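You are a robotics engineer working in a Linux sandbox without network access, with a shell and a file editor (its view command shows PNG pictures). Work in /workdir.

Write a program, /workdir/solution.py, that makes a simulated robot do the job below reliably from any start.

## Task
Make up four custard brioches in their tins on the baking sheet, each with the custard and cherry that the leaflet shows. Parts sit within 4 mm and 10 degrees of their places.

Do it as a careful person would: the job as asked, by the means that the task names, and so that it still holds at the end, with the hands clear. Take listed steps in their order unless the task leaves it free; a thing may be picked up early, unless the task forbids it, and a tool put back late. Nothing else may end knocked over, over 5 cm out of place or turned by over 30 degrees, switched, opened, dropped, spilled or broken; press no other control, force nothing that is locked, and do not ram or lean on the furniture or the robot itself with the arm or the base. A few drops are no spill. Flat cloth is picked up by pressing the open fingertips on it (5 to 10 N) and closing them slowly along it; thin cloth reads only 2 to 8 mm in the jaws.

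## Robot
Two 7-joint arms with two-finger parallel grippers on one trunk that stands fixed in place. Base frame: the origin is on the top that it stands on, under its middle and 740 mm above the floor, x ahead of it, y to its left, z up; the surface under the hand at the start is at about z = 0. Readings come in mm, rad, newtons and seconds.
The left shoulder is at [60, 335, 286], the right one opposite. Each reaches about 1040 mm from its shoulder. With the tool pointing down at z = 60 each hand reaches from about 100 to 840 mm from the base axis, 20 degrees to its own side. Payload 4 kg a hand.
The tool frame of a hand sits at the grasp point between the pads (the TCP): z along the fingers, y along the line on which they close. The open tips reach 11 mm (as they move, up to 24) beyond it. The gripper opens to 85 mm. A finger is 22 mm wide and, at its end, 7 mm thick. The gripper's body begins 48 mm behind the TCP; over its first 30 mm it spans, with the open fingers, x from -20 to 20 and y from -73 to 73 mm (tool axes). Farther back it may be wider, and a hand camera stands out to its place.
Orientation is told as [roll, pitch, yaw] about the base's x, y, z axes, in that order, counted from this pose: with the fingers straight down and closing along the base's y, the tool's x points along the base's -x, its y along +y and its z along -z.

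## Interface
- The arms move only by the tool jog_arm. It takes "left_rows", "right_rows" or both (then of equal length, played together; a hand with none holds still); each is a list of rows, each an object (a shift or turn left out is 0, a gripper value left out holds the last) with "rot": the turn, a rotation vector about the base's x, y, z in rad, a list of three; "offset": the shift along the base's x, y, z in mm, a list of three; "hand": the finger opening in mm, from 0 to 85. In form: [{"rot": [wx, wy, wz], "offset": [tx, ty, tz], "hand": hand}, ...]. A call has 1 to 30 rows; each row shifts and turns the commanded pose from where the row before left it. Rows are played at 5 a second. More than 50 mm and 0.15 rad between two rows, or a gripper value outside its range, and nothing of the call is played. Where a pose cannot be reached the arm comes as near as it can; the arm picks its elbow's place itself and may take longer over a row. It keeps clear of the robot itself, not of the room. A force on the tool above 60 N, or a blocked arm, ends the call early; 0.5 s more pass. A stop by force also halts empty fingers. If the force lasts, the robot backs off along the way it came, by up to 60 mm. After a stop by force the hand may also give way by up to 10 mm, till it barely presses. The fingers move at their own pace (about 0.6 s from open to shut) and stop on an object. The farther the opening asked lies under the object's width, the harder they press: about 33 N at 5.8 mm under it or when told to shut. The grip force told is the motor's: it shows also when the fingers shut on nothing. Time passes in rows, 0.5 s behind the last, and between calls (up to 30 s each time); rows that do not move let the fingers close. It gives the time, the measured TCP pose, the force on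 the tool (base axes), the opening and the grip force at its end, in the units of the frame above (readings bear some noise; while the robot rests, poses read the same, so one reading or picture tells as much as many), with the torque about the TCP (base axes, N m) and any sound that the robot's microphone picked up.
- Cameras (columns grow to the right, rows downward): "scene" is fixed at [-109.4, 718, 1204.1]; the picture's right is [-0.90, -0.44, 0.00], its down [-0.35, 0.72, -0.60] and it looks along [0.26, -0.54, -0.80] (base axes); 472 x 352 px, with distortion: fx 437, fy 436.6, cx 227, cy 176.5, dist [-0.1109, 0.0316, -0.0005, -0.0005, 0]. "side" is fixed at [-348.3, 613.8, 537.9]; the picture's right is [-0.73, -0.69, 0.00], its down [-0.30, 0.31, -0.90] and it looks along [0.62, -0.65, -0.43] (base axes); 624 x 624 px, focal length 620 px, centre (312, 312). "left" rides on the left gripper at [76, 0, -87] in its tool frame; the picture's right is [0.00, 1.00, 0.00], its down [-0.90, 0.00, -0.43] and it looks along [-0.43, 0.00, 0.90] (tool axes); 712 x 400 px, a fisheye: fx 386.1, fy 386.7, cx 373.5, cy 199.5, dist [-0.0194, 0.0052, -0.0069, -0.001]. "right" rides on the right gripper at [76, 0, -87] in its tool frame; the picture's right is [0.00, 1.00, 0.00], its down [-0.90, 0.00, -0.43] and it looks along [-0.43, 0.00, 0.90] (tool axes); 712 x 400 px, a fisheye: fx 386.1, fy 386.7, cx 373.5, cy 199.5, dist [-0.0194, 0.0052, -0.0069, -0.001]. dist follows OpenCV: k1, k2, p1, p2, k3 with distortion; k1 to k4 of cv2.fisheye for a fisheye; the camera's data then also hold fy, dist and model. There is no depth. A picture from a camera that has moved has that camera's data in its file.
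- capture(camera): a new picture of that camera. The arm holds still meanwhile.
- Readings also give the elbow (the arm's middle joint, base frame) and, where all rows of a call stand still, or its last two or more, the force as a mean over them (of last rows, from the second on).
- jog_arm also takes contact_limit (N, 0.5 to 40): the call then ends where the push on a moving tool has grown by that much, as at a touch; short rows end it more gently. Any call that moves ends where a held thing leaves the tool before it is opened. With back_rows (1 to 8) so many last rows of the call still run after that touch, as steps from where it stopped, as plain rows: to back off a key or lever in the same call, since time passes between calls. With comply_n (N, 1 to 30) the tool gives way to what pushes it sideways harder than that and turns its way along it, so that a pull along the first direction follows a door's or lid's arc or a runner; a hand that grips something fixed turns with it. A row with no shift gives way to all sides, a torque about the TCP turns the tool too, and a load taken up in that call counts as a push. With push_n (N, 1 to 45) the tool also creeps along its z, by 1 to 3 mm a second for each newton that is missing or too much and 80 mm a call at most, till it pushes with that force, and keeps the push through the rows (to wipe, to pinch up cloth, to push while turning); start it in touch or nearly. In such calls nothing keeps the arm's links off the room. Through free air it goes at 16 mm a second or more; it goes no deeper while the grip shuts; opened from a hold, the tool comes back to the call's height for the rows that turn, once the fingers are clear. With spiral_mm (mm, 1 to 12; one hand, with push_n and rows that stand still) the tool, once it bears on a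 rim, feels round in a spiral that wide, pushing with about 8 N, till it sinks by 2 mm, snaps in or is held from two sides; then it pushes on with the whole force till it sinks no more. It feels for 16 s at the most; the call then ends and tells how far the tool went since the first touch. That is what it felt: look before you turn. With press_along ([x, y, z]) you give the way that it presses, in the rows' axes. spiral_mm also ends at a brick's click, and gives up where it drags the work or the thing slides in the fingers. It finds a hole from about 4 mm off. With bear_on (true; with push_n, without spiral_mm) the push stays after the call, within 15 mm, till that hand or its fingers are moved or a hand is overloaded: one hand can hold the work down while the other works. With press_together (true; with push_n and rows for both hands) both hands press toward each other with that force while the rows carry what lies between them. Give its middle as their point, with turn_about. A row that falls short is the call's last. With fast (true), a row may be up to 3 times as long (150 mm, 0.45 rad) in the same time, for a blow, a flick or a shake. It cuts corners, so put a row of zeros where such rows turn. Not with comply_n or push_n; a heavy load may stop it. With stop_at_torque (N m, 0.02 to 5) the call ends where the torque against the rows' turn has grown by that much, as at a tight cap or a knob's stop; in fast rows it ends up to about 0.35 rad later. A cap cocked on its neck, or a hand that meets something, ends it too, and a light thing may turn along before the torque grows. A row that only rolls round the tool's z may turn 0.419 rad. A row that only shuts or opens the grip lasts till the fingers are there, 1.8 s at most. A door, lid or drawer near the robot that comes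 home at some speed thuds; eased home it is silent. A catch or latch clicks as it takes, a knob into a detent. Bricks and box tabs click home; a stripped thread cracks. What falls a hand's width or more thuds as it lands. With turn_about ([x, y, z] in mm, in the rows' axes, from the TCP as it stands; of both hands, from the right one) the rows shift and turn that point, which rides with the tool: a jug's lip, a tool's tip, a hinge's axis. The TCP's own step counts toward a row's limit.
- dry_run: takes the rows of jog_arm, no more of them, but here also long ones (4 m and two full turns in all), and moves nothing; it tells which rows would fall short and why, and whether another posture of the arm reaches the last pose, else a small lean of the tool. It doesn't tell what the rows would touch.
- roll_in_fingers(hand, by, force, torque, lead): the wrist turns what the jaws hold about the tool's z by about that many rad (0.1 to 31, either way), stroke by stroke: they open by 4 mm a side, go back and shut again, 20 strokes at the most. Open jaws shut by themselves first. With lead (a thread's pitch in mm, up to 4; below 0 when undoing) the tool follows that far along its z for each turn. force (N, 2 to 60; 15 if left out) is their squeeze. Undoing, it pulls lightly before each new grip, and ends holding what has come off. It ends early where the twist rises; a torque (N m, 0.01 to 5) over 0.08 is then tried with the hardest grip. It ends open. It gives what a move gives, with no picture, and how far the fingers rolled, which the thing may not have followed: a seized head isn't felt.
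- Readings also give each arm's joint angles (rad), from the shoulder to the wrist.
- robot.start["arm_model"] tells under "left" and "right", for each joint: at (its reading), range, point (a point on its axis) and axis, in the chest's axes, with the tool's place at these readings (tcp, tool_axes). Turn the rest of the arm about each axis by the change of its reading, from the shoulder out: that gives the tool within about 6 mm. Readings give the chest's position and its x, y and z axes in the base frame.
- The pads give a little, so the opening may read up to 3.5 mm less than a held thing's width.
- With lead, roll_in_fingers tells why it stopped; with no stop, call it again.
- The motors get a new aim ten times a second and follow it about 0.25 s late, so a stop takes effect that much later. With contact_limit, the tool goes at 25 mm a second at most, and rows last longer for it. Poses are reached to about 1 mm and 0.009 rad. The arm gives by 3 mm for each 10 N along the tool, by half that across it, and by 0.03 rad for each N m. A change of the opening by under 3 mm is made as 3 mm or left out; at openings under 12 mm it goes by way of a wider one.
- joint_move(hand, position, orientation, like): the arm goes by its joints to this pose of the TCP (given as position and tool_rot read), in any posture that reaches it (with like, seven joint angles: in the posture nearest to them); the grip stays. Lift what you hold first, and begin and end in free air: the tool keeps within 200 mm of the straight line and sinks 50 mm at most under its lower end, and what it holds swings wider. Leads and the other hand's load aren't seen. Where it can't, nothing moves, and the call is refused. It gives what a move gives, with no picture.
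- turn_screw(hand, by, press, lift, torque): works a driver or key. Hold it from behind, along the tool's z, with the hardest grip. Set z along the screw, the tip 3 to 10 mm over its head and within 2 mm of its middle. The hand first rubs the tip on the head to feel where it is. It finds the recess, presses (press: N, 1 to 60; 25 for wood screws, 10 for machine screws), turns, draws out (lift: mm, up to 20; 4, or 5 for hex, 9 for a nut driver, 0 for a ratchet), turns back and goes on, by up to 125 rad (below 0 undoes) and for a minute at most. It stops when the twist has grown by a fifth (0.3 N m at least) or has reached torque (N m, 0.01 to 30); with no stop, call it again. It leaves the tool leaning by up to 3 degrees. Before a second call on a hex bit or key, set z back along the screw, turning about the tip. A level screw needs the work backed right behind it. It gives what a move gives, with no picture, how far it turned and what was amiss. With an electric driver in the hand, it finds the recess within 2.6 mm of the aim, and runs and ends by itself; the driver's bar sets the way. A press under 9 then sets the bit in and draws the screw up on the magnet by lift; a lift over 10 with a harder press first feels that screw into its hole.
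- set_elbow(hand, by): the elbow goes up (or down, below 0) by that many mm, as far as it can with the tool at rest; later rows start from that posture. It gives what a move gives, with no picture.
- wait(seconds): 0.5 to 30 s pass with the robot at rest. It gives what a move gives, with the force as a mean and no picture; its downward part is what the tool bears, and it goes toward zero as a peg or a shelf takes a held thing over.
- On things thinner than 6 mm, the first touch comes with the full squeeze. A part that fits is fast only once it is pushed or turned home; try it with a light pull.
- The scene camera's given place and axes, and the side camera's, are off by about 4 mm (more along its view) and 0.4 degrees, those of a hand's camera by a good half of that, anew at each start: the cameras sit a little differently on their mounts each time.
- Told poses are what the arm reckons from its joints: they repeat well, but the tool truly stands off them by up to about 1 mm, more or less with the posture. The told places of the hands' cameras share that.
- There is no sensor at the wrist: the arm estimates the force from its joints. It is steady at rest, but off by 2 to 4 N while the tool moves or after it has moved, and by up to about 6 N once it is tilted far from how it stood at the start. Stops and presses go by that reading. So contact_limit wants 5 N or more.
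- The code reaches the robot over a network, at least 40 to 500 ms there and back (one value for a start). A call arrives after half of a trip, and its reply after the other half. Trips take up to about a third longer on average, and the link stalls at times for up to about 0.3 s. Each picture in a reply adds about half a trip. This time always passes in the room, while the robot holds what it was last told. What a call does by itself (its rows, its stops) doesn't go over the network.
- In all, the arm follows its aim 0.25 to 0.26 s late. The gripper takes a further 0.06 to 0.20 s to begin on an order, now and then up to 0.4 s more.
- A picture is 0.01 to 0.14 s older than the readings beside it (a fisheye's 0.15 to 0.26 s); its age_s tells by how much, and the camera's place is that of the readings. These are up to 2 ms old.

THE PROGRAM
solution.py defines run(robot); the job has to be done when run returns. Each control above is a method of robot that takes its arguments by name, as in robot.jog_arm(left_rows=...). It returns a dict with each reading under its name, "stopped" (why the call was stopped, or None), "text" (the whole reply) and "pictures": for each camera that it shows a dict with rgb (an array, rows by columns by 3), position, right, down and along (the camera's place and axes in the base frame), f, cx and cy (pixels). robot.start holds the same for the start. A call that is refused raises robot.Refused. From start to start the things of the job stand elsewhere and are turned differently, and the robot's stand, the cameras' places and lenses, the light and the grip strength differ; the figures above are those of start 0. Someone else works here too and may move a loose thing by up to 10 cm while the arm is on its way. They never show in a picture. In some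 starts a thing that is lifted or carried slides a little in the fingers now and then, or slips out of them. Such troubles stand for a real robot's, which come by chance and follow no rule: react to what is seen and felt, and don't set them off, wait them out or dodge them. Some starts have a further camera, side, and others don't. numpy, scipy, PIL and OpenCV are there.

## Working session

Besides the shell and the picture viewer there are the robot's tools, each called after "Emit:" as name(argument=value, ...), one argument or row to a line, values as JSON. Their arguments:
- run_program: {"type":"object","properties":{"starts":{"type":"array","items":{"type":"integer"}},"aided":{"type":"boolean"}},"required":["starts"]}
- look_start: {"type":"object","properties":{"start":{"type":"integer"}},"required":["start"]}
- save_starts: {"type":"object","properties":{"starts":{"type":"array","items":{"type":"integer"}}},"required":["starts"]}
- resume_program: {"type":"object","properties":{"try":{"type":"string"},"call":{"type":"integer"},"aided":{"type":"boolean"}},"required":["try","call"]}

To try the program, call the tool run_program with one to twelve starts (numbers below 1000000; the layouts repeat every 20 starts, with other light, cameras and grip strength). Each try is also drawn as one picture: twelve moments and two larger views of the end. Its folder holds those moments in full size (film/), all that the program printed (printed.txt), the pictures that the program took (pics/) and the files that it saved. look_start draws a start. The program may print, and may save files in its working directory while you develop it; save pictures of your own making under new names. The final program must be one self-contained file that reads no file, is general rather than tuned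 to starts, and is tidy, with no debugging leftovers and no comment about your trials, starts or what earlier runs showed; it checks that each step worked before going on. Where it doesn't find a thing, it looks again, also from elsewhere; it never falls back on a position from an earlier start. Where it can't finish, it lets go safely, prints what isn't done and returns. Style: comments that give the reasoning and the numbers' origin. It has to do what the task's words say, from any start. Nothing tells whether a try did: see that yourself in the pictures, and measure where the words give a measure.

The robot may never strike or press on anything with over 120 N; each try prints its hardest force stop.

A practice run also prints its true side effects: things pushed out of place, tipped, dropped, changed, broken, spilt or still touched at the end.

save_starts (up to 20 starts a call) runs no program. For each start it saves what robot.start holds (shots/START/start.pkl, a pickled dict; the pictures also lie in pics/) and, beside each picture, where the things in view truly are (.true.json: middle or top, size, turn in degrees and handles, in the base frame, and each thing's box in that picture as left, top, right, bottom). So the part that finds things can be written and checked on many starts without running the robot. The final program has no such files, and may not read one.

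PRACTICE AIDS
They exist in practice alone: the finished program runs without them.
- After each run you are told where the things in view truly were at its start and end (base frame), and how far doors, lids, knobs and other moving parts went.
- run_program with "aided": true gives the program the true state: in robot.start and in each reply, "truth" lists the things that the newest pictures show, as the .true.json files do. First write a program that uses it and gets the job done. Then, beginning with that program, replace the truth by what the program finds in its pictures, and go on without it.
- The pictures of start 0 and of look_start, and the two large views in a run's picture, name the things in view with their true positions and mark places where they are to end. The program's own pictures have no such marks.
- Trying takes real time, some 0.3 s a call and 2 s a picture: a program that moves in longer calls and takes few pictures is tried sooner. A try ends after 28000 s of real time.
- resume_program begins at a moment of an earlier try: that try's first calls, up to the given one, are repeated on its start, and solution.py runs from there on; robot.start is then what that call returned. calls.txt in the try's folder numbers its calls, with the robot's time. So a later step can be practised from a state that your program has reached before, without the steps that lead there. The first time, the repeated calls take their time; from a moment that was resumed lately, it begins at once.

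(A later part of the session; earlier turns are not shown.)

```bash
cd /workdir && cat src/a_head.py src/b_view.py
```

```text
"""Make up four custard brioches on the ringed baking sheet, in the leaflet's order.

The hand cameras survey the board and fit a solid of revolution to every part. Each part is looked
at again from close by, stood up first if it has tipped over, gripped just under its width, measured
in the fingers, set into its seat and checked there. Units are mm, rad and N, in the base frame.
"""
import heapq
import itertools
from dataclasses import dataclass, replace
from functools import lru_cache

import cv2
import numpy as np
from scipy.ndimage import maximum_filter1d
from scipy.spatial.transform import Rotation

UP = np.array([0.0, 0.0, 1.0])
DOWN_AXES = np.diag([-1.0, 1.0, -1.0])  # the tool's axes at roll = pitch = yaw = 0


def unit(v):
    return v / (np.linalg.norm(v, axis=-1, keepdims=True) + 1e-12)


def turn(rotvec):
    return Rotation.from_rotvec(rotvec).as_matrix()


def level(angle):
    """The level unit vector with this heading."""
    return np.array([np.cos(angle), np.sin(angle), 0.0])


def wrap(angle):
    return (angle + np.pi) % (2 * np.pi) - np.pi


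def heading_of(v):
    return np.arctan2(v[1], v[0])


def frame_about(axis):
    """Some right-handed frame (as columns) whose z is this axis."""
    x = unit(np.cross([0.0, 1.0, 0.0] if abs(axis[1]) < 0.9 else [1.0, 0.0, 0.0], axis))
    return np.column_stack([x, np.cross(axis, x), axis])


def circle(radius, z, count):
    a = np.arange(count) * 2 * np.pi / count
    return np.column_stack([radius * np.cos(a), radius * np.sin(a), np.full(count, float(z))])


def ramp(x, zero, one):
    """0 at `zero`, 1 at `one`, straight between: a soft threshold in either direction."""
    return np.clip((x - zero) / (one - zero), 0.0, 1.0)


# ---------------------------------------------------------------------------------------- the hand

CAMERA_AT = np.array([76.0, 0.0, -87.0])  # the hand camera in the tool frame, as specified
CAMERA_ALONG = unit(np.array([-0.43, 0.0, 0.90]))


def tip_reach(opening):
    """How far the tips stand beyond the TCP. They swing on 57 mm links: 24 shut, 11 wide open."""
    return 24.2 - 57.15 + np.sqrt(57.15 ** 2 - (opening / 2 - 5.3) ** 2)


def finger_blocks(opening):
    """Pad, finger back, knuckle and links of both fingers, each as the corners of a convex block.

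    The pad is the specified 22 x 7 mm; the rest is traced from the hand camera's view of it.
    """
    y, z = opening / 2, tip_reach(opening)
    sections = [
        (11.0, [(y, z), (y + 7, z), (y + 7, z - 38), (y, z - 38)]),
        (7.0, [(y + 7, z - 4), (y + 12, z - 12), (y + 14, z - 38), (y + 7, z - 38)]),
        (19.5, [(y + 2, z - 43), (y + 7, z - 38), (y + 13, z - 42), (22, -66), (5, -66)]),
        (14.0, [(y + 7, z - 38), (y + 27, z - 42), (y + 32, z - 49), (56, -70), (38, -70)]),
    ]
    return [np.array([(sx * half, sy * a, b) for a, b in outline for sx in (-1, 1)])
            for half, outline in sections for sy in (-1, 1)]


@lru_cache(None)
def hand_cloud(*openings):
    """Points all over the hand in the tool frame, and the extra room that each of them is given.

    The blocks behind the fingers are traced from side views and so are known less well.
    """
    def box(x, y, z):
        return np.array(list(itertools.product(x, y, z)), float)

    camera = CAMERA_AT + box((-14, 14), (-14, 14), (-28, 1)) @ turn([0, np.arcsin(CAMERA_ALONG[0]), 0]).T
    blocks = [(block, 0.0 if k < 4 else 1.5) for opening in openings for k, block in enumerate(finger_blocks(opening))]
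    blocks += [(block, 5.0) for block in (
        box((-20, 20), (-70, 70), (-98, -55)),  # the body with its links
        box((-62, 40), (-25, 25), (-130, -85)),  # its base with the plug
        np.vstack([circle(47, -110, 8), circle(47, -330, 8)]),  # the wrist
        box((30, 82), (-45, 45), (-165, -140)),  # the wrist's own sensor bar
        camera)]
    points, extra = [], []
    for block, margin in blocks:
        cell = 4.0 + 2 * margin
        filled = np.vstack([np.linspace(a, b, int(np.linalg.norm(a - b) / cell) + 2)
                            for a, b in itertools.combinations(block, 2)])
        filled = np.vstack([block, filled[np.unique(np.round(filled / cell), axis=0, return_index=True)[1]]])
        points.append(filled), extra.append(np.full(len(filled), margin))
    return np.vstack(points), np.concatenate(extra)


# ---------------------------------------------------------------------------------------- pictures

@dataclass
class Lens:
    """What sets one hand camera apart from its told data."""
    mount: np.ndarray  # a shift and a turn, in the tool's axes
    cast: np.ndarray  # its log R/G and log G/B for grey things


class View:
    """A hand camera's picture: its geometry, its colours and the edges in it."""

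    def __init__(self, picture, tool_at, tool_axes, opening, lens):
        self.picture, self.opening = picture, opening
        self.tool_at, self.tool_axes = tool_at, tool_axes
        self.rgb = cv2.GaussianBlur(picture["rgb"].astype(np.float32), (0, 0), 0.8)
        self.correct(lens)

    def correct(self, lens):
        p = self.picture
        self.eye = p["position"] + self.tool_axes @ lens.mount[:3]
        self.axes = np.array([p["right"], p["down"], p["along"]]) @ turn(self.tool_axes @ lens.mount[3:]).T
        hidden = np.zeros(p["rgb"].shape[:2], np.uint8)
        for block in finger_blocks(self.opening):
            hull = cv2.convexHull(self.project(self.tool_at + block @ self.tool_axes.T).round().astype(np.int32))
            cv2.fillConvexPoly(hidden, hull, 1)
        self.clear = cv2.dilate(hidden, np.ones((7, 7), np.uint8)) == 0
        self._balance(lens.cast)
        self._maps = {}

    def ratios(self):
        """Log R/G, log G/B and log brightness: shade changes only the last."""
        log = np.log(cv2.GaussianBlur(self.rgb, (0, 0), 0.75) + 6)
        return log[..., 0] - log[..., 1], log[..., 1] - log[..., 2], log.mean(axis=2)

    def _balance(self, cast):
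        """Brightness, hue and tint, with the board as the reference.

        The board is the commonest warm colour in every view. Against the grey table its ratios are
        R/G = e^0.27 and G/B = e^0.28, which takes out each picture's exposure and local light.
        """
        red, yellow, light = self.ratios()
        red, yellow = red - float(cast[0]), yellow - float(cast[1])
        wood = self.clear & (red > 0.15) & (red < 0.5) & (yellow > 0.1) & (yellow < 0.5)
        if wood.sum() > 8000:
            red, yellow = red - np.median(red[wood]) + 0.27, yellow - np.median(yellow[wood]) + 0.28
            self.light = light - np.median(light[wood])
        else:
            self.light = light - np.median(light[self.clear]) + 0.2  # the grey top is that much lighter
        self.hue = np.degrees(np.arctan2(yellow, red))
        self.tint = np.hypot(red, yellow)

    def likeness(self, colour):
        """How much each pixel looks like this colour, from 0 to 1.

        Measured hue and tint: red 1 deg, 1.1; chocolate 30, 0.33; wood 47, 0.39; dough 66, 0.3;
        vanilla 75, 0.75; green 130, 0.9; metal and table top under 0.1. The limits lie midway.
        """
        if colour not in self._maps:
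            h, t, light = self.hue, self.tint, self.light
            # The cameras saturate at about 230, first in red: pale things in the sun go lemon, then white.
            glare = ramp(self.rgb.max(axis=2), 200, 220) * np.maximum(ramp(abs(h - 100), 45, 33), ramp(t, 0.14, 0.08) / 2)
            rules = {
                "red": lambda: ramp(abs(h), 24, 14) * ramp(t, 0.35, 0.6),
                "green": lambda: ramp(h, 92, 108) * ramp(t, 0.2, 0.4),
                "vanilla": lambda: np.maximum(ramp(abs(h - 78), 19, 12) * ramp(t, 0.45, 0.6), glare * ramp(t, 0.2, 0.35)),
                "dough": lambda: np.maximum(ramp(abs(h - 70), 17, 11) * ramp(t, 0.11, 0.19), glare) * ramp(t, 0.62, 0.5),
                # Its glossy sides mirror the wood's hue, but stay darker than any shadow on it.
                "chocolate": lambda: np.maximum(ramp(abs(h - 20), 23, 16) * ramp(t, 0.7, 0.55) * ramp(light, 0.25, 0.0),
                                                ramp(abs(h - 38), 22, 16) * ramp(light, -0.6, -0.9)) * ramp(t, 0.09, 0.17),
                "wood": lambda: ramp(abs(h - 46), 13, 8) * ramp(t, 0.15, 0.25) * ramp(t, 0.65, 0.55),
                "black": lambda: ramp(t, 0.27, 0.17) * ramp(light, -0.2, -0.5),
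                "silver": lambda: ramp(t, 0.24, 0.12) * ramp(light, -0.6, -0.3),
                "grey": lambda: ramp(t, 0.24, 0.12),
            }
            self._maps[colour] = rules[colour]().astype(np.float32)
        return self._maps[colour]

    def glints(self):
        """How uneven the brightness is around each pixel, from 0 (like the table) to 1."""
        if "glints" not in self._maps:
            uneven = cv2.GaussianBlur(abs(self.light - cv2.GaussianBlur(self.light, (0, 0), 4)), (0, 0), 4)
            self._maps["glints"] = ramp(uneven, 0.015, 0.05).astype(np.float32)
        return self._maps["glints"]

    def _directions(self, blur):
        """Each pixel's edge direction as a doubled angle's cosine and sine, fading with the contrast."""
        if blur not in self._maps:
            log = np.log(self.rgb + 12)
            channels = np.dstack([log.mean(axis=2), 2 * (log[..., :2] - log[..., 1:])])
            du, dv = (cv2.Sobel(channels, -1, *order, scale=0.25) for order in ((1, 0), (0, 1)))
            uu, vv, uv = ((a * b).sum(axis=2) for a, b in ((du, du), (dv, dv), (du, dv)))
            doubled = np.dstack([uu - vv, 2 * uv]) / (uu + vv + 0.08 ** 2)[..., None]
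            self._maps[blur] = cv2.GaussianBlur(doubled * self.clear[..., None], (0, 0), blur)
        return self._maps[blur]

    def agreement(self, edges, shifts):
        """For each shift of a model, how many of its edge points then lie along edges of the picture."""
        start = self.project(edges.points)
        across = self.project(edges.points + edges.normals) - start
        middle = edges.points.mean(axis=0)
        pixels = start + (self.project(middle + shifts) - self.project(middle))[:, None]
        angle = 2 * np.arctan2(across[:, 1], across[:, 0])
        doubled = self.sample(self._directions(int(np.ceil(np.median(np.linalg.norm(across, axis=1)) / 1.5))), pixels)
        total = doubled[..., 0] @ np.cos(angle) + doubled[..., 1] @ np.sin(angle)
        if edges.colour:
            inside, outside = (self.sample(self.likeness(edges.colour), pixels + k * across) for k in (-2, 2))
            total += 0.5 * (inside - outside) @ edges.outer
        return total

    def project(self, points):
        """Pixels of these points (OpenCV's fisheye model)."""
        p = self.picture
        q = (points - self.eye) @ self.axes.T
        off = np.hypot(q[..., 0], q[..., 1]) + 1e-9
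        angle = np.minimum(np.arctan2(off, q[..., 2]), 1.35)  # the lens model folds back past this
        k, a2 = p["dist"], angle * angle
        scale = angle * (1 + a2 * (k[0] + a2 * (k[1] + a2 * (k[2] + a2 * k[3])))) / off
        return np.stack([p["f"] * scale * q[..., 0] + p["cx"], p["fy"] * scale * q[..., 1] + p["cy"]], axis=-1)

    def ray(self, pixel):
        p = self.picture
        lens = np.array([[p["f"], 0, p["cx"]], [0, p["fy"], p["cy"]], [0, 0, 1.0]])
        flat = cv2.fisheye.undistortPoints(np.array([[pixel]], float), lens, np.array(p["dist"], float))
        return unit(np.append(flat[0, 0], 1.0) @ self.axes)

    def sees(self, pixels, past_fingers=True):
        """Which pixels lie well inside the picture and, if asked, clear of the fingers."""
        rows, cols = self.clear.shape
        u, v = pixels[..., 0], pixels[..., 1]
        inside = (u > 10) & (u < cols - 11) & (v > 4) & (v < rows - 5)
        if not past_fingers:
            return inside
        return inside & self.clear[np.clip(v, 0, rows - 1).astype(int), np.clip(u, 0, cols - 1).astype(int)]

    @staticmethod
    def sample(image, pixels):
        pixels = np.asarray(pixels if pixels.ndim == 3 else pixels[None], np.float32)
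        return cv2.remap(image, pixels, None, cv2.INTER_LINEAR, borderMode=cv2.BORDER_REPLICATE)

    def find_edges(self, edges, reach):
        """Search across each model edge for the picture's edge.

        Returns the offsets along the normals (mm), each find's strength (0 to 1) and mm per pixel.
        """
        start = self.project(edges.points)
        across = self.project(edges.points + edges.normals) - start
        grain = 1 / np.linalg.norm(across, axis=1)
        half = int(np.clip(np.ceil(reach / np.median(grain)), 3, 30))
        steps = np.arange(-half - 3, half + 4, dtype=float)
        pixels = start[:, None] + steps[:, None] * unit(across)[:, None]
        rgb = self.sample(self.rgb, pixels)
        step = (rgb[:, 4:-2] - rgb[:, 2:-4]) / (rgb.mean(axis=(1, 2))[:, None, None] + 12)
        lighter = step.mean(axis=2)
        # Colour steps count double: shadows and wood grain change little but the brightness.
        contrast = np.sqrt(lighter ** 2 + 4 * (step[..., 0] - step[..., 1]) ** 2
                           + 4 * (step[..., 1] - step[..., 2]) ** 2)
        peak = np.zeros_like(contrast, bool)
        peak[:, 1:-1] = (contrast[:, 1:-1] >= contrast[:, :-2]) & (contrast[:, 1:-1] > contrast[:, 2:])
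        strength = peak * contrast ** 2 / (contrast ** 2 + edges.faint ** 2)
        strength *= np.where(edges.lighter[:, None] * lighter < 0, 0.1, 1.0)
        if edges.colour:
            like = self.sample(self.likeness(edges.colour), pixels)
            light = self.sample(self.light, pixels)
            # Its colour has to end here, unless what follows is its far darker mirror image or shadow.
            fits = like[:, :-6] * (1 - like[:, 6:] * ramp(abs(light[:, :-6] - light[:, 6:]), 0.45, 0.2))
            strength *= np.where(edges.outer[:, None], 0.2 + 0.8 * fits, 1.0)
        offsets = steps[3:-3] * grain[:, None]
        best = np.argmax(strength * np.exp(-0.5 * (offsets / np.maximum(reach, 2 * grain[:, None])) ** 2), axis=1)
        line, best = np.arange(len(best)), np.clip(best, 1, 2 * half - 1)
        a, b, c = (contrast[line, best + k] for k in (-1, 0, 1))
        between = np.clip(0.5 * (a - c) / np.minimum(a - 2 * b + c, -1e-6), -0.5, 0.5)
        return offsets[line, best] + between * grain, strength[line, best], grain


@dataclass
class Edges:
    """Points on a model's visible edges, with normals square to the line of sight."""
    points: np.ndarray
    normals: np.ndarray
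    outer: np.ndarray  # on the silhouette, so that the thing's colour ends there
    lighter: np.ndarray  # +1 or -1 where the picture has to get lighter or darker along the normal
    colour: str = ""
    faint: float = 0.1  # the contrast that counts half; about three times the cameras' grain

    def only(self, keep):
        return Edges(self.points[keep], self.normals[keep], self.outer[keep], self.lighter[keep],
                     self.colour, self.faint)


def silhouette(cloud, eye, count):
    """Evenly spread points and outward normals on the outline of a convex cloud, seen from `eye`."""
    sight = cloud - eye
    flat = sight @ frame_about(unit(sight.mean(axis=0)))
    flat = flat[:, :2] / np.maximum(flat[:, 2:], 1.0)
    ring = cv2.convexHull(flat.astype(np.float32), returnPoints=False)[:, 0]
    ring = np.append(ring, ring[0])
    run = np.append(0, np.cumsum(np.linalg.norm(np.diff(flat[ring], axis=0), axis=1)))
    at = (np.arange(count) + 0.5) * run[-1] / count
    side = np.searchsorted(run, at) - 1
    a, b = cloud[ring[side]], cloud[ring[side + 1]]
    points = a + (b - a) * ((at - run[side]) / (run[side + 1] - run[side]))[:, None]
    normals = unit(np.cross(b - a, points - eye))
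    return points, normals * np.sign(np.sum(normals * (points - cloud.mean(axis=0)), axis=1))[:, None]


def across_sight(points, tangents, outward, eye):
    """Normals of a drawn edge: square to it and to the line of sight, on the `outward` side."""
    normals = unit(np.cross(tangents, points - eye))
    return normals * np.where(np.sum(normals * outward, axis=1) < 0, -1, 1)[:, None]


def fit_edges(edges_of, centre, axes, views, priors, reaches):
    """Shift and turn a rigid model until its edges lie on those in the views.

    `edges_of(centre, axes, view)` gives the visible edges; `priors(centre, axes)` gives what else is
    known, as rows (six slopes, wanted change, tolerance). `reaches` are the shrinking search widths.
    Returns the centre, the axes and, for each view, the edge length seen and the share of it found.
    """
    for reach in reaches:
        slopes, offsets, weights, grains, owner = [], [], [], [], []
        for k, view in enumerate(views):
            edges = edges_of(centre, axes, view)
            if len(edges.points) >= 8:
                offset, strength, grain = view.find_edges(edges, reach)
                slopes.append(np.hstack([edges.normals, np.cross(edges.points - centre, edges.normals)]))
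                offsets.append(offset), weights.append(strength), grains.append(grain)
                owner.append(np.full(len(offset), k))
        if not slopes:
            return centre, axes, np.zeros(len(views)), np.zeros(len(views))
        slope, offset, strength, grain, owner = map(np.concatenate, (slopes, offsets, weights, grains, owner))
        known = np.array([[*row, want] / np.float64(tolerance) for row, want, tolerance in priors(centre, axes)])
        noise = 0.35 + 0.8 * grain  # flutes and lumps, plus most of a pixel
        move = np.zeros(6)
        for _ in range(4):
            miss = (offset - slope @ move) / np.maximum(noise, reach / 3)
            weight = strength / (1 + miss ** 2) ** 2 / noise ** 2 / 3  # neighbours err alike in threes
            normal = slope.T @ (slope * weight[:, None]) + known[:, :6].T @ known[:, :6]
            move = np.linalg.solve(normal + np.diag([1e-3] * 3 + [2.0] * 3),
                                   slope.T @ (weight * offset) + known[:, :6].T @ known[:, 6])
        centre, axes = centre + move[:3], turn(move[3:]) @ axes
    found = strength * np.exp(-0.5 * ((offset - slope @ move) / noise) ** 2)
    seen = np.bincount(owner, minlength=len(views)).astype(float)
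    return centre, axes, seen, np.bincount(owner, found, len(views)) / np.maximum(seen, 1)


def keep_shift(direction, change, tolerance):
    return [*direction, 0, 0, 0], change, tolerance


def keep_turn(direction, change, tolerance):
    return [0, 0, 0, *direction], change, tolerance


def pad_edges(centre, axes, view):
    """The edges of both pads: the light strip on their near side and their dark far outline."""
    y, z = view.opening / 2, tip_reach(view.opening)
    lines = [  # from, to, outward, and whether the picture gets lighter that way
        ((11, y + 1.3, z - 34), (11, y + 1.3, z - 6), (0, 1, 0), 1),
        ((11, y + 6.5, z - 34), (11, y + 6.5, z - 14), (0, 1, 0), -1),
        ((11, y + 2.3, z - 36.7), (11, y + 5.5, z - 36.7), (0, 0, 1), 1),
        ((-11, y, z - 33), (-11, y, z - 7), (-1, 0, 0), 1),
        ((-6, y, z), (6, y, z), (0, 0, 1), 1),
    ]
    rows = []
    for a, b, outward, lighter in lines:
        for mirror in (np.array([1, 1, 1]), np.array([1, -1, 1])):
            rows += [[*p * mirror, *np.subtract(b, a) * mirror, *outward * mirror, lighter]
                     for p in np.linspace(a, b, 8)]
    rows = np.array(rows, float)
    points = centre + rows[:, :3] @ axes.T
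    normals = across_sight(points, rows[:, 3:6] @ axes.T, rows[:, 6:9] @ axes.T, view.eye)
    edges = Edges(points, normals, np.zeros(len(rows), bool), rows[:, 9], faint=0.15)
    return edges.only(view.sees(view.project(points), past_fingers=False))


def find_mount(view):
    """The correction to a hand camera's told place, from where it sees its own open fingers.

    The told place is off by about 2.5 mm and 0.25 degrees. Tying the camera to the pads removes
    that error just where it matters, at the grasp point. Returns the correction and its score.
    """
    at, axes = view.tool_at, view.tool_axes

    def priors(centre, turned):
        twist = Rotation.from_matrix(turned @ axes.T).as_rotvec()
        return [keep_turn(e, -twist @ e, 0.004) for e in np.eye(3)]

    guesses = [at + a * view.axes[0] + b * view.axes[1] for a in (-5, 0, 5) for b in (-5, 0, 5)]
    fits = [fit_edges(pad_edges, g, axes, [view], priors, (4, 3, 2, 1, 1)) for g in guesses]
    centre, turned, _, found = max(fits, key=lambda f: f[3][0])
    # The pads seem moved by this much; in truth the camera has moved the opposite way.
    back = axes @ turned.T
    eye = at + back @ (view.eye - centre)
    return np.append(axes.T @ (eye - view.eye), axes.T @ Rotation.from_matrix(back).as_rotvec()), found[0]


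def calibrate(views):
    """A camera's Lens, from its views of the whole table with the fingers open."""
    mounts, scores = map(np.array, zip(*(find_mount(view) for view in views)))
    # Table and sheet are the coolest large surfaces and fill well over a third of these views.
    ratios = np.vstack([np.dstack(view.ratios()[:2])[view.clear][::7] for view in views])
    warmth = ratios.sum(axis=1)
    low, high = np.percentile(warmth, (5, 35))
    return Lens(np.median(mounts[scores > 0.85 * scores.max()], axis=0),
                np.median(ratios[(warmth > low) & (warmth < high)], axis=0))
```

```bash
cd /workdir && cat src/c_parts.py
```

```text
# ------------------------------------------------------------------------------------------- parts

def corner_gap(out, past):
    """The distance to a solid, from those to its side and to its end; below zero inside it."""
    return np.where((out > 0) & (past > 0), np.hypot(out, past), np.maximum(out, past))


@dataclass(eq=False)
class Kind:
    """A sort of part: a solid of revolution about its middle, traced from close-up pictures."""
    name: str
    outline: list  # (radius, height) from the foot to the top
    lip: tuple  # (radius, height) of the edge of its hollow
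    lying: float  # its tilt when it lies on its side
    seated: float  # the height of its middle over the sheet's floor in the finished brioche
    girth: float  # the height at which flat jaws meet it
    bite: float  # how far past that the fingertips go; its seat leaves room for no more
    squeeze: float  # the opening to ask for when gripping it
    firm: float  # the grip force that carries it, with half as much again to spare
    rights: float  # let go at up to this tilt it rocks upright: well under half its toppling angle

    def __post_init__(self):
        self.radii, self.heights = np.array(self.outline, float).T
        self.radius, self.half = self.radii.max(), self.heights[-1]
        self.cloud = np.vstack([circle(r, z, 32) for r, z in self.outline])

    def depth(self, axis):
        """How far its lowest point lies under its middle when its axis points this way."""
        return np.max(self.radii * np.hypot(axis[0], axis[1]) - self.heights * axis[2])


# Jaws that are held up a millimetre or so short of their aim press with 20 N, which spoils soft food.
# So for those parts the opening asked is less than that under their width; it grips with about 1 N.
TIN = Kind("tin", [(17.5, -12.5), (28.4, 12.5)], (28.2, 12.5),
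           lying=1.13, seated=12.5, girth=12.0, bite=9.0, squeeze=53.0, firm=5.0, rights=0.4)
DOUGH = Kind("dough ball", [(12.5, -20), (17.6, -12), (22, -3), (24.4, 6), (24.1, 11), (21.6, 17), (18.5, 20)],
             (15.3, 19.0), lying=1.1, seated=22.0, girth=7.5, bite=6.0, squeeze=46.5, firm=0.9, rights=0.2)
CUSTARD = Kind("custard", [(11.6, -11), (12.4, -9.5), (12.7, 6), (10.8, 11)], (9.0, 11.0),
               lying=np.pi / 2, seated=41.5, girth=4.0, bite=3.5, squeeze=24.9, firm=0.42, rights=0.35)
CHERRY = Kind("cherry", [(9.3 * np.sin(a), -8.5 * np.cos(a)) for a in np.linspace(0.2, np.pi - 0.2, 9)],
              (0.0, 8.5), lying=0.0, seated=55.5, girth=0.0, bite=3.5, squeeze=18.0, firm=0.35, rights=0.0)
KINDS = {"silver": TIN, "black": TIN, "dough": DOUGH, "vanilla": CUSTARD, "chocolate": CUSTARD,
         "red": CHERRY, "green": CHERRY}


@dataclass(eq=False)
class Part:
    colour: str
    centre: np.ndarray
    axis: np.ndarray  # toward its hollow
    score: float = 0.0  # the share of its edges that the pictures bear out

    def __str__(self):
        return self.kind.name if self.kind is DOUGH else f"{self.colour} {self.kind.name}"

    @property
    def kind(self):
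        return KINDS[self.colour]

    @property
    def tilt(self):
        return np.arccos(np.clip(self.axis[2], -1, 1))

    @property
    def stands(self):
        """Upright enough to be set into its seat as it is, with the wrist making up the rest."""
        return self.tilt < 0.26 or self.kind is CHERRY

    def moved(self, centre, axis):
        return Part(self.colour, np.array(centre, float), np.array(axis, float), self.score)

    def in_frame(self, at, axes):
        return self.moved((self.centre - at) @ axes, self.axis @ axes)

    def out_of_frame(self, at, axes):
        return self.moved(at + axes @ self.centre, axes @ self.axis)

    def take_over(self, other):
        self.centre, self.axis, self.score = other.centre, other.axis, other.score

    def cloud(self):
        return self.centre + self.kind.cloud @ frame_about(self.axis).T

    def gap(self, points):
        """About how far these points are from it; below zero inside it or its hollow."""
        q = points - self.centre
        z = q @ self.axis
        off_axis = np.sqrt(np.maximum(np.sum(q * q, axis=-1) - z * z, 0))
        return corner_gap(off_axis - np.interp(z, self.kind.heights, self.kind.radii), abs(z) - self.kind.half)

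    def through_lip(self, points, eye):
        """Which lines of sight pass through the opening of its hollow."""
        radius, height = self.kind.lip
        middle, sight = self.centre + height * self.axis, eye - points
        share = (middle - points) @ self.axis / np.maximum(sight @ self.axis, 1e-6)
        return np.linalg.norm(points + share[:, None] * sight - middle, axis=1) < radius - 1

    def hides(self, points, eye):
        sight = unit(eye - points)
        nearest = np.sum((self.centre - points) * sight, axis=1)
        along = np.maximum(nearest[:, None] + np.linspace(-1, 1, 15) * self.kind.radius, 1.5)
        blocked = self.gap(points[:, None] + along[..., None] * sight[:, None]).min(axis=1) < 1.0
        return blocked & ~((self.gap(points) < 1.0) & self.through_lip(points, eye))

    def edges(self, view):
        """Its silhouette and, where they show, the lip of its hollow and the edge of a tin's floor."""
        kind, eye, axes = self.kind, view.eye, frame_about(self.axis)
        size = kind.radius * view.picture["f"] / np.linalg.norm(self.centre - eye)
        count = int(np.clip(2 * size, 20, 60))  # a point every three pixels
        points, normals = silhouette(self.cloud(), eye, count)
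        groups = [(points, normals, True, 0)]
        rings = {TIN: [(*kind.lip, 0), (kind.radii[0], 1 - kind.half, 0)], DOUGH: [(*kind.lip, 1)]}.get(kind, [])
        if unit(eye - self.centre - kind.lip[1] * self.axis) @ self.axis > 0.25:
            for radius, height, lighter in rings:
                outward = circle(1.0, 0.0, 2 * count // 3) @ axes.T
                ring = self.centre + radius * outward + height * self.axis
                keep = np.min(np.sum((points[None] - ring[:, None]) * normals, axis=2), axis=1) > 2.0
                if height < 0:
                    keep &= self.through_lip(ring, eye)
                across = across_sight(ring, np.cross(self.axis, outward), outward, eye)
                groups.append((ring[keep], across[keep], False, lighter))
        points, normals = (np.vstack([g[k] for g in groups]) for k in (0, 1))
        outer, lighter = (np.concatenate([np.full(len(g[0]), g[k]) for g in groups]) for k in (2, 3))
        # Silver mirrors its surroundings, so it has no colour to go by; chocolate is near the wood's.
        return Edges(points, normals, outer, lighter, "" if self.colour == "silver" else self.colour,
                     faint=0.06 if self.colour in ("silver", "chocolate") else 0.1)

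    def fill(self, edges, view):
        """How well points just inside its outline have its colour. Silver may mirror anything but black."""
        wall = np.vstack([self.centre + share * (edges.points[edges.outer] - self.centre) for share in (0.7, 0.85)])
        if not len(wall):
            return []
        like = view.sample(view.likeness("black" if self.colour == "silver" else self.colour), view.project(wall))[0]
        return 1 - like if self.colour == "silver" else like

    def dimple(self, view):
        """How much lighter a custard's upper face is at its near rim than inside.

        Little light gets into the dimple, which makes this 1.15 or more; the flat foot gives 1 or
        less. Red less blue is used, as that leaves the white highlights out.
        """
        top = self.centre + self.kind.half * UP
        toward = np.arctan2(*(view.eye - top)[1::-1])

        def shade(radii, spread):
            points = [top + r * level(toward + a) for r in radii for a in np.linspace(-spread, spread, 15)]
            rgb = view.sample(view.rgb, view.project(np.array(points)))[0]
            return max(np.median(rgb[:, 0] - rgb[:, 2]), 1.0)

        return shade((9.5, 10.3, 11.1), 1.2) / shade((3, 4.5, 6, 7), 1.6)

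    def tell_ends(self, views):
        """A custard on end has nearly the same outline either way up, so go by its dimple."""
        if self.kind is CUSTARD and abs(self.axis[2]) > 0.97 and views:
            hollow_up = np.median([self.dimple(view) for view in views]) > 1.07
            self.axis = self.axis * (1 if hollow_up == (self.axis[2] > 0) else -1)
```

```bash
cd /workdir && cat src/d_scene.py
```

```text
# ------------------------------------------------------------------------------------ the workplace

# Heights over the table and sizes, from pictures taken at known places.
BOARD_TOP, SHEET_FLOOR, RING_TOP, SHEET_RIM = 12.0, 16.5, 22.5, 25.0
SHEET_HALF, RING_RADII = 110.0, (18.7, 25.0)
LEAFLET_LEAN, LEAFLET_TOP = 0.44, 300.0
RINGS = np.array([(-50, 50, 0), (50, -50, 0), (50, 50, 0), (-50, -50, 0)], float)  # ahead, to the left

# What the leaflet shows for each ring, from the bottom up.
RECIPES = 2 * [("silver", "dough", "vanilla", "red")] + 2 * [("black", "dough", "chocolate", "green")]
STOCK = {colour: sum(colour in recipe for recipe in RECIPES) for colour in KINDS}

SHOULDER = np.array([60.0, 335.0, 286.0])

FOUND = 0.36  # the score from which a fit counts; chance edges give up to about 0.3
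# The score that a part in plain sight reaches; dark and mirroring ones show fewer of their edges.
PLAIN = {"silver": 0.5, "black": 0.5, "chocolate": 0.5, "dough": 0.7, "vanilla": 0.7, "red": 0.7, "green": 0.7}


@dataclass
class Slab:
    """A level rectangle."""
    centre: np.ndarray
    heading: float
    half: np.ndarray

    @property
    def axes(self):
        c, s = np.cos(self.heading), np.sin(self.heading)
        return np.array([[c, -s, 0], [s, c, 0], [0, 0, 1.0]])

    def outside(self, points):
        """The level distance from its outline; below zero inside."""
        q = abs(((points - self.centre) @ self.axes)[..., :2]) - self.half
        return corner_gap(q[..., 0], q[..., 1])

    def outward(self, point):
        """The heading that leads out over the nearest side."""
        q = ((point - self.centre) @ self.axes)[:2]
        side = np.argmax(abs(q) - self.half)
        return self.heading + side * np.pi / 2 + (q[side] < 0) * np.pi


class Plan:
    """Views laid onto a level grid, each cell mostly from the view that sees it most squarely."""
    STEP = 2.5

    def __init__(self, views, height):
        eyes = np.array([v.eye for v in views])
        low, high = (f(eyes[:, :2] + s * 1.5 * eyes[:, 2:], axis=0) for f, s in ((np.min, -1), (np.max, 1)))
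        # Nothing can lie farther back than the arms' feet, and nothing farther out can be fetched.
        xs = np.arange(max(low[0], 50), min(high[0], 680), self.STEP)
        ys = np.arange(max(low[1], -850), min(high[1], 850), self.STEP)
        self.points = np.stack(np.meshgrid(xs, ys, [height], indexing="ij"), axis=-1)[:, :, 0]
        self.layers = []
        for view in views:
            pixels, sight = view.project(self.points), self.points - view.eye
            square = sight[..., 2] ** 2 / np.sum(sight * sight, axis=-1)
            weight = view.sees(pixels) * (square > 0.25) * square ** 5 * (300 / (view.eye[2] - height)) ** 3
            self.layers.append((view, pixels.astype(np.float32), weight.astype(np.float32)))
        self.weight = sum(weight for _, _, weight in self.layers)

    def of(self, image_of):
        total = sum(weight * View.sample(image_of(view), pixels) for view, pixels, weight in self.layers)
        return total / (self.weight + 1e-9)

    def largest(self, mask, closing, opening):
        """The largest patch of a mask, rid of gaps and spurs under these sizes, as a filled mask."""
        mask = mask.astype(np.uint8)
        for step, size in ((cv2.MORPH_CLOSE, closing), (cv2.MORPH_OPEN, opening)):
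            mask = cv2.morphologyEx(mask, step, np.ones((int(size / self.STEP) | 1,) * 2, np.uint8))
        outlines = cv2.findContours(mask, cv2.RETR_EXTERNAL, cv2.CHAIN_APPROX_NONE)[0]
        filled = np.zeros_like(mask)
        if outlines:
            cv2.drawContours(filled, [max(outlines, key=cv2.contourArea)], -1, 1, cv2.FILLED)
        return filled > 0

    def slab(self, mask):
        """The rectangle of a mask. Each side goes by its median, so things on it don't shift it."""
        border = self.points[mask & (cv2.erode(mask.astype(np.uint8), np.ones((3, 3), np.uint8)) == 0)] * [1, 1, 0]
        if len(border) < 100:
            return None
        heading = wrap(4 * np.radians(cv2.minAreaRect(border[:, :2].astype(np.float32))[2])) / 4
        for _ in range(2):
            axes = Slab(np.zeros(3), heading, np.zeros(2)).axes
            q = border @ axes
            sides = [(k, q[abs(q[:, k] - end(q[:, k])) < 12]) for k in (0, 1) for end in (np.min, np.max)]
            longest = max(sides, key=lambda side: len(side[1]))
            k, run = longest[0], longest[1][np.argsort(longest[1][:, 1 - longest[0]])]
            step = np.diff([np.median(part, axis=0) for part in np.array_split(run, 2)], axis=0)[0]
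            heading += (2 * k - 1) * step[k] / step[1 - k]
        at = np.array([np.median(run[:, k]) for k, run in sides]).reshape(2, 2)
        return Slab(axes @ [*at.mean(axis=1), 0], heading, np.diff(at)[:, 0] / 2 + self.STEP / 2)

    def blobs(self, like, radius):
        """The middles of patches of about this radius, the plainest first."""
        r = radius / self.STEP
        response = cv2.GaussianBlur(like, (0, 0), 0.5 * r) - cv2.GaussianBlur(like, (0, 0), 1.3 * r)
        # A whole disc gives 0.6; a sixth of that still lets half-hidden things through.
        peak = (response >= cv2.dilate(response, np.ones((int(1.6 * r) | 1,) * 2, np.uint8))) & (response > 0.1)
        return self.points[peak][np.argsort(-response[peak])]


def upright(height):
    """Priors for a thing that stands upright with its middle at this height."""
    def priors(centre, axes):
        lean = np.cross(axes[:, 2], UP * np.sign(axes[2, 2]))
        return [keep_shift(UP, height - centre[2], 0.05)] + [keep_turn(e, lean @ e, 0.001) for e in np.eye(3)[:2]]
    return priors


def resting(kind, ground, tilt, play):
    """Priors for a part that touches this ground at about this tilt, pointing any way."""
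    def priors(centre, axes):
        axis = axes[:, 2]
        return [keep_shift(UP, ground + kind.depth(axis) - centre[2], 0.5),
                keep_turn(unit(np.cross(UP, axis)), tilt - np.arccos(np.clip(axis[2], -1, 1)), play)]
    return priors


def near(part, shift, lean):
    """Priors for a part that is within about these amounts of where it is thought to be."""
    def priors(centre, axes):
        back = np.cross(axes[:, 2], part.axis)
        return ([keep_shift(e, (part.centre - centre) @ e, s) for e, s in zip(np.eye(3), shift * np.ones(3))]
                + [keep_turn(e, back @ e, lean) for e in np.eye(3)])
    return priors


class Scene:
    """What is known of the board, the sheet, the leaflet and the parts."""

    def __init__(self):
        self.board = self.sheet = self.leaflet = None
        self.loose = []
        self.stacks = [[] for _ in RINGS]
        self.held = None

    @property
    def parts(self):
        return self.loose + [part for stack in self.stacks for part in stack]

    def ring(self, k):
        return self.sheet.centre + self.sheet.axes @ RINGS[k] + SHEET_FLOOR * UP

    def place(self, k, colour):
        """A part of this colour as it belongs on ring k."""
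        return Part(colour, self.ring(k) + KINDS[colour].seated * UP, UP)

    def from_rings(self, points):
        """The level distance from the middle of the nearest ring."""
        return np.linalg.norm(abs(((points - self.sheet.centre) @ self.sheet.axes)[..., :2]) - abs(RINGS[0, :2]), axis=-1)

    def ground(self, point):
        if self.sheet.outside(point) < 0:
            return SHEET_FLOOR
        return BOARD_TOP if self.board.outside(point) < 0 else 0.0

    # ---- the board, the sheet and the leaflet

    def find_furniture(self, views):
        """Find board, sheet and leaflet in views that cover the table. Tells whether all were there."""
        plan = Plan(views, BOARD_TOP)
        board = plan.slab(plan.largest(plan.of(lambda v: v.likeness("wood")) > 0.5, 12, 15))
        if board is None or board.half.min() < SHEET_HALF:
            return False
        self.board = board
        plan = Plan(views, SHEET_RIM)
        wood = plan.of(lambda v: v.likeness("wood"))
        sheet = plan.slab(plan.largest((wood < 0.5) & (board.outside(plan.points) < 0), 5, 80))
        if sheet is None:
            return False
        earlier, self.sheet = self.sheet, Slab(sheet.centre, sheet.heading, np.full(2, SHEET_HALF))
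        if earlier:
            self._carry_stacks(earlier)
        self._find_leaflet(Plan(views, 0.0))
        return self.refit_sheet(views, (10, 6, 4, 2, 1.5)) > FOUND

    def _find_leaflet(self, plan):
        """Its foot: where paper, far lighter than the table, begins behind the board."""
        q = (plan.points - self.board.centre) @ self.board.axes
        behind = (q[..., 0] > self.board.half[0] + 4) & (abs(q[..., 1]) < self.board.half[1]) & (plan.weight > 0)
        light = plan.of(lambda v: v.light)
        # If it isn't made out, the whole strip behind the board is kept clear of.
        self.leaflet = Slab(self.board.centre + self.board.axes[:, 0] * (self.board.half[0] + 15),
                            self.board.heading, np.array([0, self.board.half[1]]))
        if behind.sum() > 1000:
            middle = np.mean(np.percentile(light[behind], (30, 90)))
            paper = plan.largest(behind & (light > middle), 8, 8)
            paper = plan.largest(paper, 0, 25)
            if paper.sum() > 1000:
                foot = plan.slab(paper & (q[..., 0] < q[paper][:, 0].min() + 35))
                if foot and foot.half[1] > 150:
                    self.leaflet = Slab(foot.centre - foot.axes[:, 0] * foot.half[0], foot.heading, foot.half * [0, 1])

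    def _carry_stacks(self, earlier):
        for part in (part for stack in self.stacks for part in stack):
            part.centre = self.sheet.centre + self.sheet.axes @ ((part.centre - earlier.centre) @ earlier.axes)

    def _sheet_edges(self, centre, axes, view):
        """The outline of the rim against the wood, and both feet of each empty ring seen from above."""
        along, spokes = np.linspace(-92, 92, 24)[:, None], circle(1.0, 0.0, 24)
        groups = []
        for outward in circle(1.0, 0.0, 4) @ axes.T:
            side = np.cross(UP, outward)
            # From inside, the rim's top ends the sheet; from outside, its wall would show below that.
            if (view.eye - centre) @ outward < SHEET_HALF + 20:
                points = centre + (SHEET_HALF - 0.3) * outward + along * side + (SHEET_RIM - 1) * UP
                groups.append((points, across_sight(points, side, np.tile(outward, (24, 1)), view.eye), [True] * 24))
        for middle, stack in zip(centre + RINGS @ axes.T, self.stacks):
            if not stack and unit(view.eye - middle)[2] > 0.8:
                for radius in RING_RADII:
                    points = middle + radius * spokes + (SHEET_FLOOR + 1) * UP
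                    groups.append((points, across_sight(points, np.cross(UP, spokes), spokes, view.eye), [False] * 24))
        points, normals, outer = (np.concatenate([g[k] for g in groups]) for k in range(3))
        edges = Edges(points, normals, outer, np.zeros(len(points)), "grey", faint=0.08)
        return self.visible(edges.only(np.linalg.norm(points - view.eye, axis=1) < 1.6 * view.eye[2]), view)

    def refit_sheet(self, views, reaches):
        """Correct the sheet's place from these views if they bear it out; returns the score."""
        start = self.sheet

        def priors(centre, axes):
            return (upright(0.0)(centre, axes) + [keep_shift(e, (start.centre - centre) @ e, 5) for e in np.eye(3)[:2]]
                    + [keep_turn(UP, start.heading - np.arctan2(axes[1, 0], axes[0, 0]), 0.03)])

        centre, axes, seen, found = fit_edges(self._sheet_edges, start.centre, start.axes, views, priors, reaches)
        score = seen @ found / max(seen.sum(), 20)
        if score > FOUND:
            self.sheet = Slab(centre * [1, 1, 0], np.arctan2(axes[1, 0], axes[0, 0]), start.half)
        return score

    # ---- the parts

    def visible(self, edges, view, own=()):
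        """Those edge points that neither the fingers, the board nor other parts hide."""
        edges = edges.only(view.sees(view.project(edges.points)))
        points, eye = edges.points, view.eye
        if not len(points):
            return edges
        share = (BOARD_TOP - points[:, 2]) / (eye[2] - points[:, 2])
        keep = (share < 0) | (self.board.outside(points + share[:, None] * (eye - points)) > 1)
        sights = unit(points - eye)
        for other in self.parts + ([self.held] if self.held else []):
            toward = other.centre - eye
            if other not in own and toward @ toward - np.max(sights @ toward) ** 2 < (1.3 * other.kind.radius) ** 2:
                keep &= ~other.hides(points, eye)
        return edges.only(keep)

    def views_of(self, point, radius, views, count):
        """The nearest few views that show most of a ball at this point."""
        ball = point + np.vstack([circle(radius, 0, 8), np.zeros(3)])
        showing = [v for v in views if v.sees(v.project(ball)).mean() > 0.5 and unit(v.eye - point)[2] > 0.4]
        return sorted(showing, key=lambda v: np.linalg.norm(v.eye - point))[:count]

    def slide(self, guess, views, reach, own):
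        """The guess shifted on the level, by up to `reach`, to where it agrees best with the views."""
        steps = np.arange(-reach, reach + 1, 2.0)
        shifts = np.array(list(itertools.product(steps, steps, [0.0])))
        showing = [(view, self.visible(guess.edges(view), view, own)) for view in views]
        showing = [(view, edges) for view, edges in showing if len(edges.points) >= 8]
        if not showing:
            return guess
        total = sum(view.agreement(edges, shifts) for view, edges in showing)
        part = guess.moved(guess.centre + shifts[np.argmax(total)], guess.axis)
        part.score = total.max() / sum(len(edges.points) for _, edges in showing)
        return part

    def fit(self, guess, views, priors, reaches, own=()):
        """The part that fits the views best near this guess. `own` lists what it may be a copy of."""
        def edges_of(centre, axes, view):
            return self.visible(guess.moved(centre, axes[:, 2]).edges(view), view, own)

        centre, axes, seen, found = fit_edges(edges_of, guess.centre, frame_about(guess.axis), views, priors, reaches)
        part = guess.moved(centre, axes[:, 2])
        fill = np.concatenate([part.fill(edges_of(centre, axes, view), view) for view in views] + [[0.0]]).mean()
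        # The right colour fills over 0.7 of the wall, a wrong one under 0.25.
        part.score = seen @ found / max(seen.sum(), 16) * ramp(fill, 0.25, 0.6)
        return part

    def could_rest(self, part):
        """A part is neither inside the board or the leaflet nor held up by thin air."""
        cloud = part.cloud()
        inside = min(corner_gap(self.board.outside(cloud), cloud[:, 2] - BOARD_TOP).min(), self.leaflet_gap(cloud).min())
        foot = cloud[cloud[:, 2] < cloud[:, 2].min() + 2]
        return inside > -5 and (foot[0, 2] < 5 or self.board.outside(foot).min() < -2)

    def identify(self, colour, point, views, own=()):
        """Try every way in which a part of this colour could rest near this point."""
        kind = KINDS[colour]
        views = self.views_of(point, kind.radius, views, 4)
        if not views:
            return None
        sight = point - views[0].eye
        from_edge = self.board.outside(point)
        grounds = {self.ground(point)} | ({0.0, BOARD_TOP} if abs(from_edge) < kind.radius else set())

        def best_of(poses, count):
            """Slide each (ground, tilt, heading, play) into place, then fit the likeliest few."""
            rough = []
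            for ground, tilt, heading, play in poses:
                axis = np.cos(tilt) * UP + np.sin(tilt) * level(self.board.outward(point) + heading)
                height = ground + kind.depth(axis)
                guess = Part(colour, point + sight * 0.6 * (height - point[2]) / sight[2], axis)
                guess.centre[2] = height
                priors = resting(kind, ground, tilt, play) if play else upright(height)
                rough.append((self.slide(guess, views[:3], 0.6 * kind.radius + 4, own), priors))
            rough.sort(key=lambda fit: -fit[0].score)
            fits = [self.fit(part, views, priors, (4, 3, 2, 1.5, 1.5), own) for part, priors in rough[:count]]
            for part in fits:
                part.score *= self.could_rest(part)
            return max(fits, key=lambda part: part.score)

        standing = best_of([(g, 0.0, 0.0, 0.0) for g in grounds], 2)
        if kind is CHERRY or (from_edge < -kind.radius and standing.score > PLAIN[colour] + 0.1):
            return standing
        poses = [(g, kind.lying, a, 0.04) for g in grounds for a in np.arange(12) * np.pi / 6]
        if abs(from_edge) < kind.radius + 12:  # it may be propped on the board's edge
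            poses += [(0.0, tilt, a, 0.15) for tilt in (0.35, 0.6) for a in (-0.4, 0.0, 0.4)]
        if kind is not CUSTARD:  # a custard's two ends are told apart by its dimple, from close by
            poses += [(g, np.pi, 0.0, 0.0) for g in grounds]
        tipped = best_of(poses, 4)
        if kind is CUSTARD:  # lying, it shows which end is which only by the broader bevel at its dimple
            about = tipped.moved(tipped.centre, -tipped.axis)
            about = self.fit(about, views, near(about, (3, 3, 0.5), 0.04), (2, 1.5, 1.5), own)
            tipped = max(tipped, about, key=lambda part: part.score * self.could_rest(part))
        return tipped if tipped.score > standing.score + 0.02 else standing  # it has more freedom to fit with

    def track(self, part, views):
        """The part as these views show it, taking it to rest in the same way as before."""
        kind = part.kind
        ground = min((0.0, BOARD_TOP, SHEET_FLOOR), key=lambda g: abs(part.centre[2] - kind.depth(part.axis) - g))
        if abs(part.axis[2]) > 0.999:
            priors = upright(part.centre[2])
        elif abs(part.centre[2] - kind.depth(part.axis) - ground) < 2:
            priors = resting(kind, ground, part.tilt, 0.05)
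        else:
            priors = near(part, (5, 5, 1), 0.1)
        return self.fit(part, views, priors, (0.3 * kind.radius + 2, 4, 3, 2, 1.5, 1.5), [part])

    def in_plain_view(self, part, view):
        if np.linalg.norm(part.centre - view.eye) > 270 or unit(view.eye - part.centre)[2] < 0.3:
            return False
        edges = part.edges(view)
        return len(self.visible(edges, view, [part]).points) > 0.7 * len(edges.points)

    def refresh(self, views, point, radius):
        """Bring the loose parts around this point up to date: some may have gone, others come."""
        for part in self.loose:
            showing = [view for view in views if self.in_plain_view(part, view)]
            if showing and np.linalg.norm((part.centre - point)[:2]) < radius:
                part.take_over(self.track(part, self.views_of(part.centre, 0, showing, 3) or showing))
        self.loose = [part for part in self.loose if part.score > FOUND]
        self.search(views, point, radius)

    def lacking(self, colour):
        return STOCK[colour] - sum(part.colour == colour for part in self.parts + [self.held] if part)

    @property
    def complete(self):
        return all(self.lacking(colour) <= 0 for colour in KINDS)

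    def search(self, views, point, radius):
        """Look for loose parts around this point, and all over the views for those that are lacking."""
        plan = Plan(views, 25.0)
        in_room = self.leaflet_gap(plan.points) > 5
        in_room &= (self.board.outside(plan.points) < 130) & (self.robot_gap(plan.points) > 5)
        for colour, kind in KINDS.items():
            like = plan.of(lambda v: v.likeness(colour))
            if colour == "silver":  # grey on grey only shows by its glints
                on_wood = (self.board.outside(plan.points) < -5) & (self.sheet.outside(plan.points) > 5)
                like *= np.maximum(on_wood, plan.of(View.glints) * ~self._glints_anyway(plan.points))
            spots = plan.blobs(like * in_room, kind.radius)
            if self.lacking(colour) <= 0:
                spots = spots[np.linalg.norm((spots - point)[:, :2], axis=1) < radius]
            for spot in spots[:2 * STOCK[colour] + 4]:
                if not self.explains(spot, colour, views):
                    same = [p for p in self.loose if p.colour == colour and p.gap(spot) < 10]
                    part = self.identify(colour, spot, views, same)
                    if part and part.score > FOUND:
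                        self._admit(part)
            # Of more finds than there can be, the doubtful ones go; the others stay till they are looked at.
            own = sorted((p for p in self.loose if p.colour == colour), key=lambda p: -p.score)
            surplus = [p for p in own[max(len(own) + self.lacking(colour), 0):] if p.score < PLAIN[colour] + 0.1]
            self.loose = [p for p in self.loose if p not in surplus]

    def explains(self, spot, colour, views):
        """Whether a patch of colour at this spot is only a known part, or lies behind one."""
        known = [p for p in self.parts + [self.held] if p and (p.score > PLAIN[p.colour] or p not in self.loose)]
        eyes = [view.eye for view in self.views_of(spot, 0, views, 1)]
        return any(p.gap(spot) < 0 or any(p.colour == colour and p.hides(spot[None], eye)[0] for eye in eyes)
                   for p in known)

    def _glints_anyway(self, points):
        """The sheet's rim, its rings and the leaflet's foot."""
        return ((abs(self.sheet.outside(points) + 6) < 14) | (abs(self.from_rings(points) - 22) < 7)
                | (self.leaflet.outside(points) < 18))

    def _admit(self, part):
        """Add a find, unless it overlaps something that is better borne out."""
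        rivals = [p for p in self.parts if p.gap(part.centre) < 0 or part.gap(p.centre) < 0]
        if all(p in self.loose and p.score / PLAIN[p.colour] < part.score / PLAIN[part.colour] for p in rivals):
            same = [p for p in rivals if p.colour == part.colour][:1]
            self.loose = [p for p in self.loose if p not in rivals] + (same or [part])
            self.loose[-1].take_over(part)

    def check_top(self, k, views):
        """Measure the uppermost part on ring k. Tells whether it is there, upright and in its place."""
        part = self.stacks[k][-1]
        place = self.place(k, part.colour)
        views = self.views_of(place.centre, part.kind.radius, views, 3)
        standing = self.fit(place, views, upright(place.centre[2]), (5, 4, 3, 2, 1.5, 1.5), [part])
        free = self.fit(standing, views, near(standing, (3, 3, 1), 0.2), (3, 2, 1.5, 1.5), [part])
        # The task allows 4 mm and 0.17 rad; what is kept back covers the error of the measurement.
        good = (standing.score > FOUND and np.linalg.norm(standing.centre - place.centre) < 3.2
                and (free.tilt < 0.14 or part.kind is CHERRY))
        if good:
            part.take_over(standing)
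        return good

    # ---- room to move in

    def leaflet_gap(self, points):
        """The gap to the leaflet, and to the wall that may stand right behind its 200 mm deep prop."""
        q = (points - self.leaflet.centre) @ self.leaflet.axes
        before = q[..., 2] * np.sin(LEAFLET_LEAN) - q[..., 0] * np.cos(LEAFLET_LEAN)
        leaflet = np.maximum(corner_gap(abs(q[..., 1]) - self.leaflet.half[1], before), q[..., 2] - LEAFLET_TOP)
        return np.minimum(leaflet, 200 - q[..., 0])

    @staticmethod
    def robot_gap(points):
        """The gap to the arms' pedestals and to the camera mast with its bracket."""
        x, y, z = points[..., 0], points[..., 1], points[..., 2]
        pedestals = corner_gap(np.hypot(x - SHOULDER[0], abs(y) - SHOULDER[1]) - 50, z - SHOULDER[2] - 60)
        bracket = corner_gap(corner_gap(x - 85, abs(y) - 30), abs(z - 95) - 20)
        return np.minimum(np.minimum(pedestals, bracket), np.hypot(x, y) - 52)

    def gap(self, points, extra=0.0, ignore=()):
        """The least room that any of these points has, less its `extra`."""
        z = points[:, 2]
        gaps = np.minimum(np.minimum(self.leaflet_gap(points), self.robot_gap(points)), z)
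        low = z < 130  # a finished brioche is 81 high
        if low.any():
            p, z, on_sheet = points[low], z[low], self.sheet.outside(points[low])
            from_ring = self.from_rings(p)
            solids = [gaps[low], corner_gap(self.board.outside(p), z - BOARD_TOP),
                      corner_gap(on_sheet, z - SHEET_FLOOR), corner_gap(abs(on_sheet + 4) - 4, z - SHEET_RIM),
                      corner_gap(abs(from_ring - np.mean(RING_RADII)) - np.ptp(RING_RADII) / 2, z - RING_TOP)]
            first, last = p.min(axis=0) - 70, p.max(axis=0) + 70
            solids += [part.gap(p) for part in self.parts
                       if part not in ignore and np.all((part.centre > first) & (part.centre < last))]
            gaps[low] = np.min(solids, axis=0)
        return np.min(gaps - extra)
```

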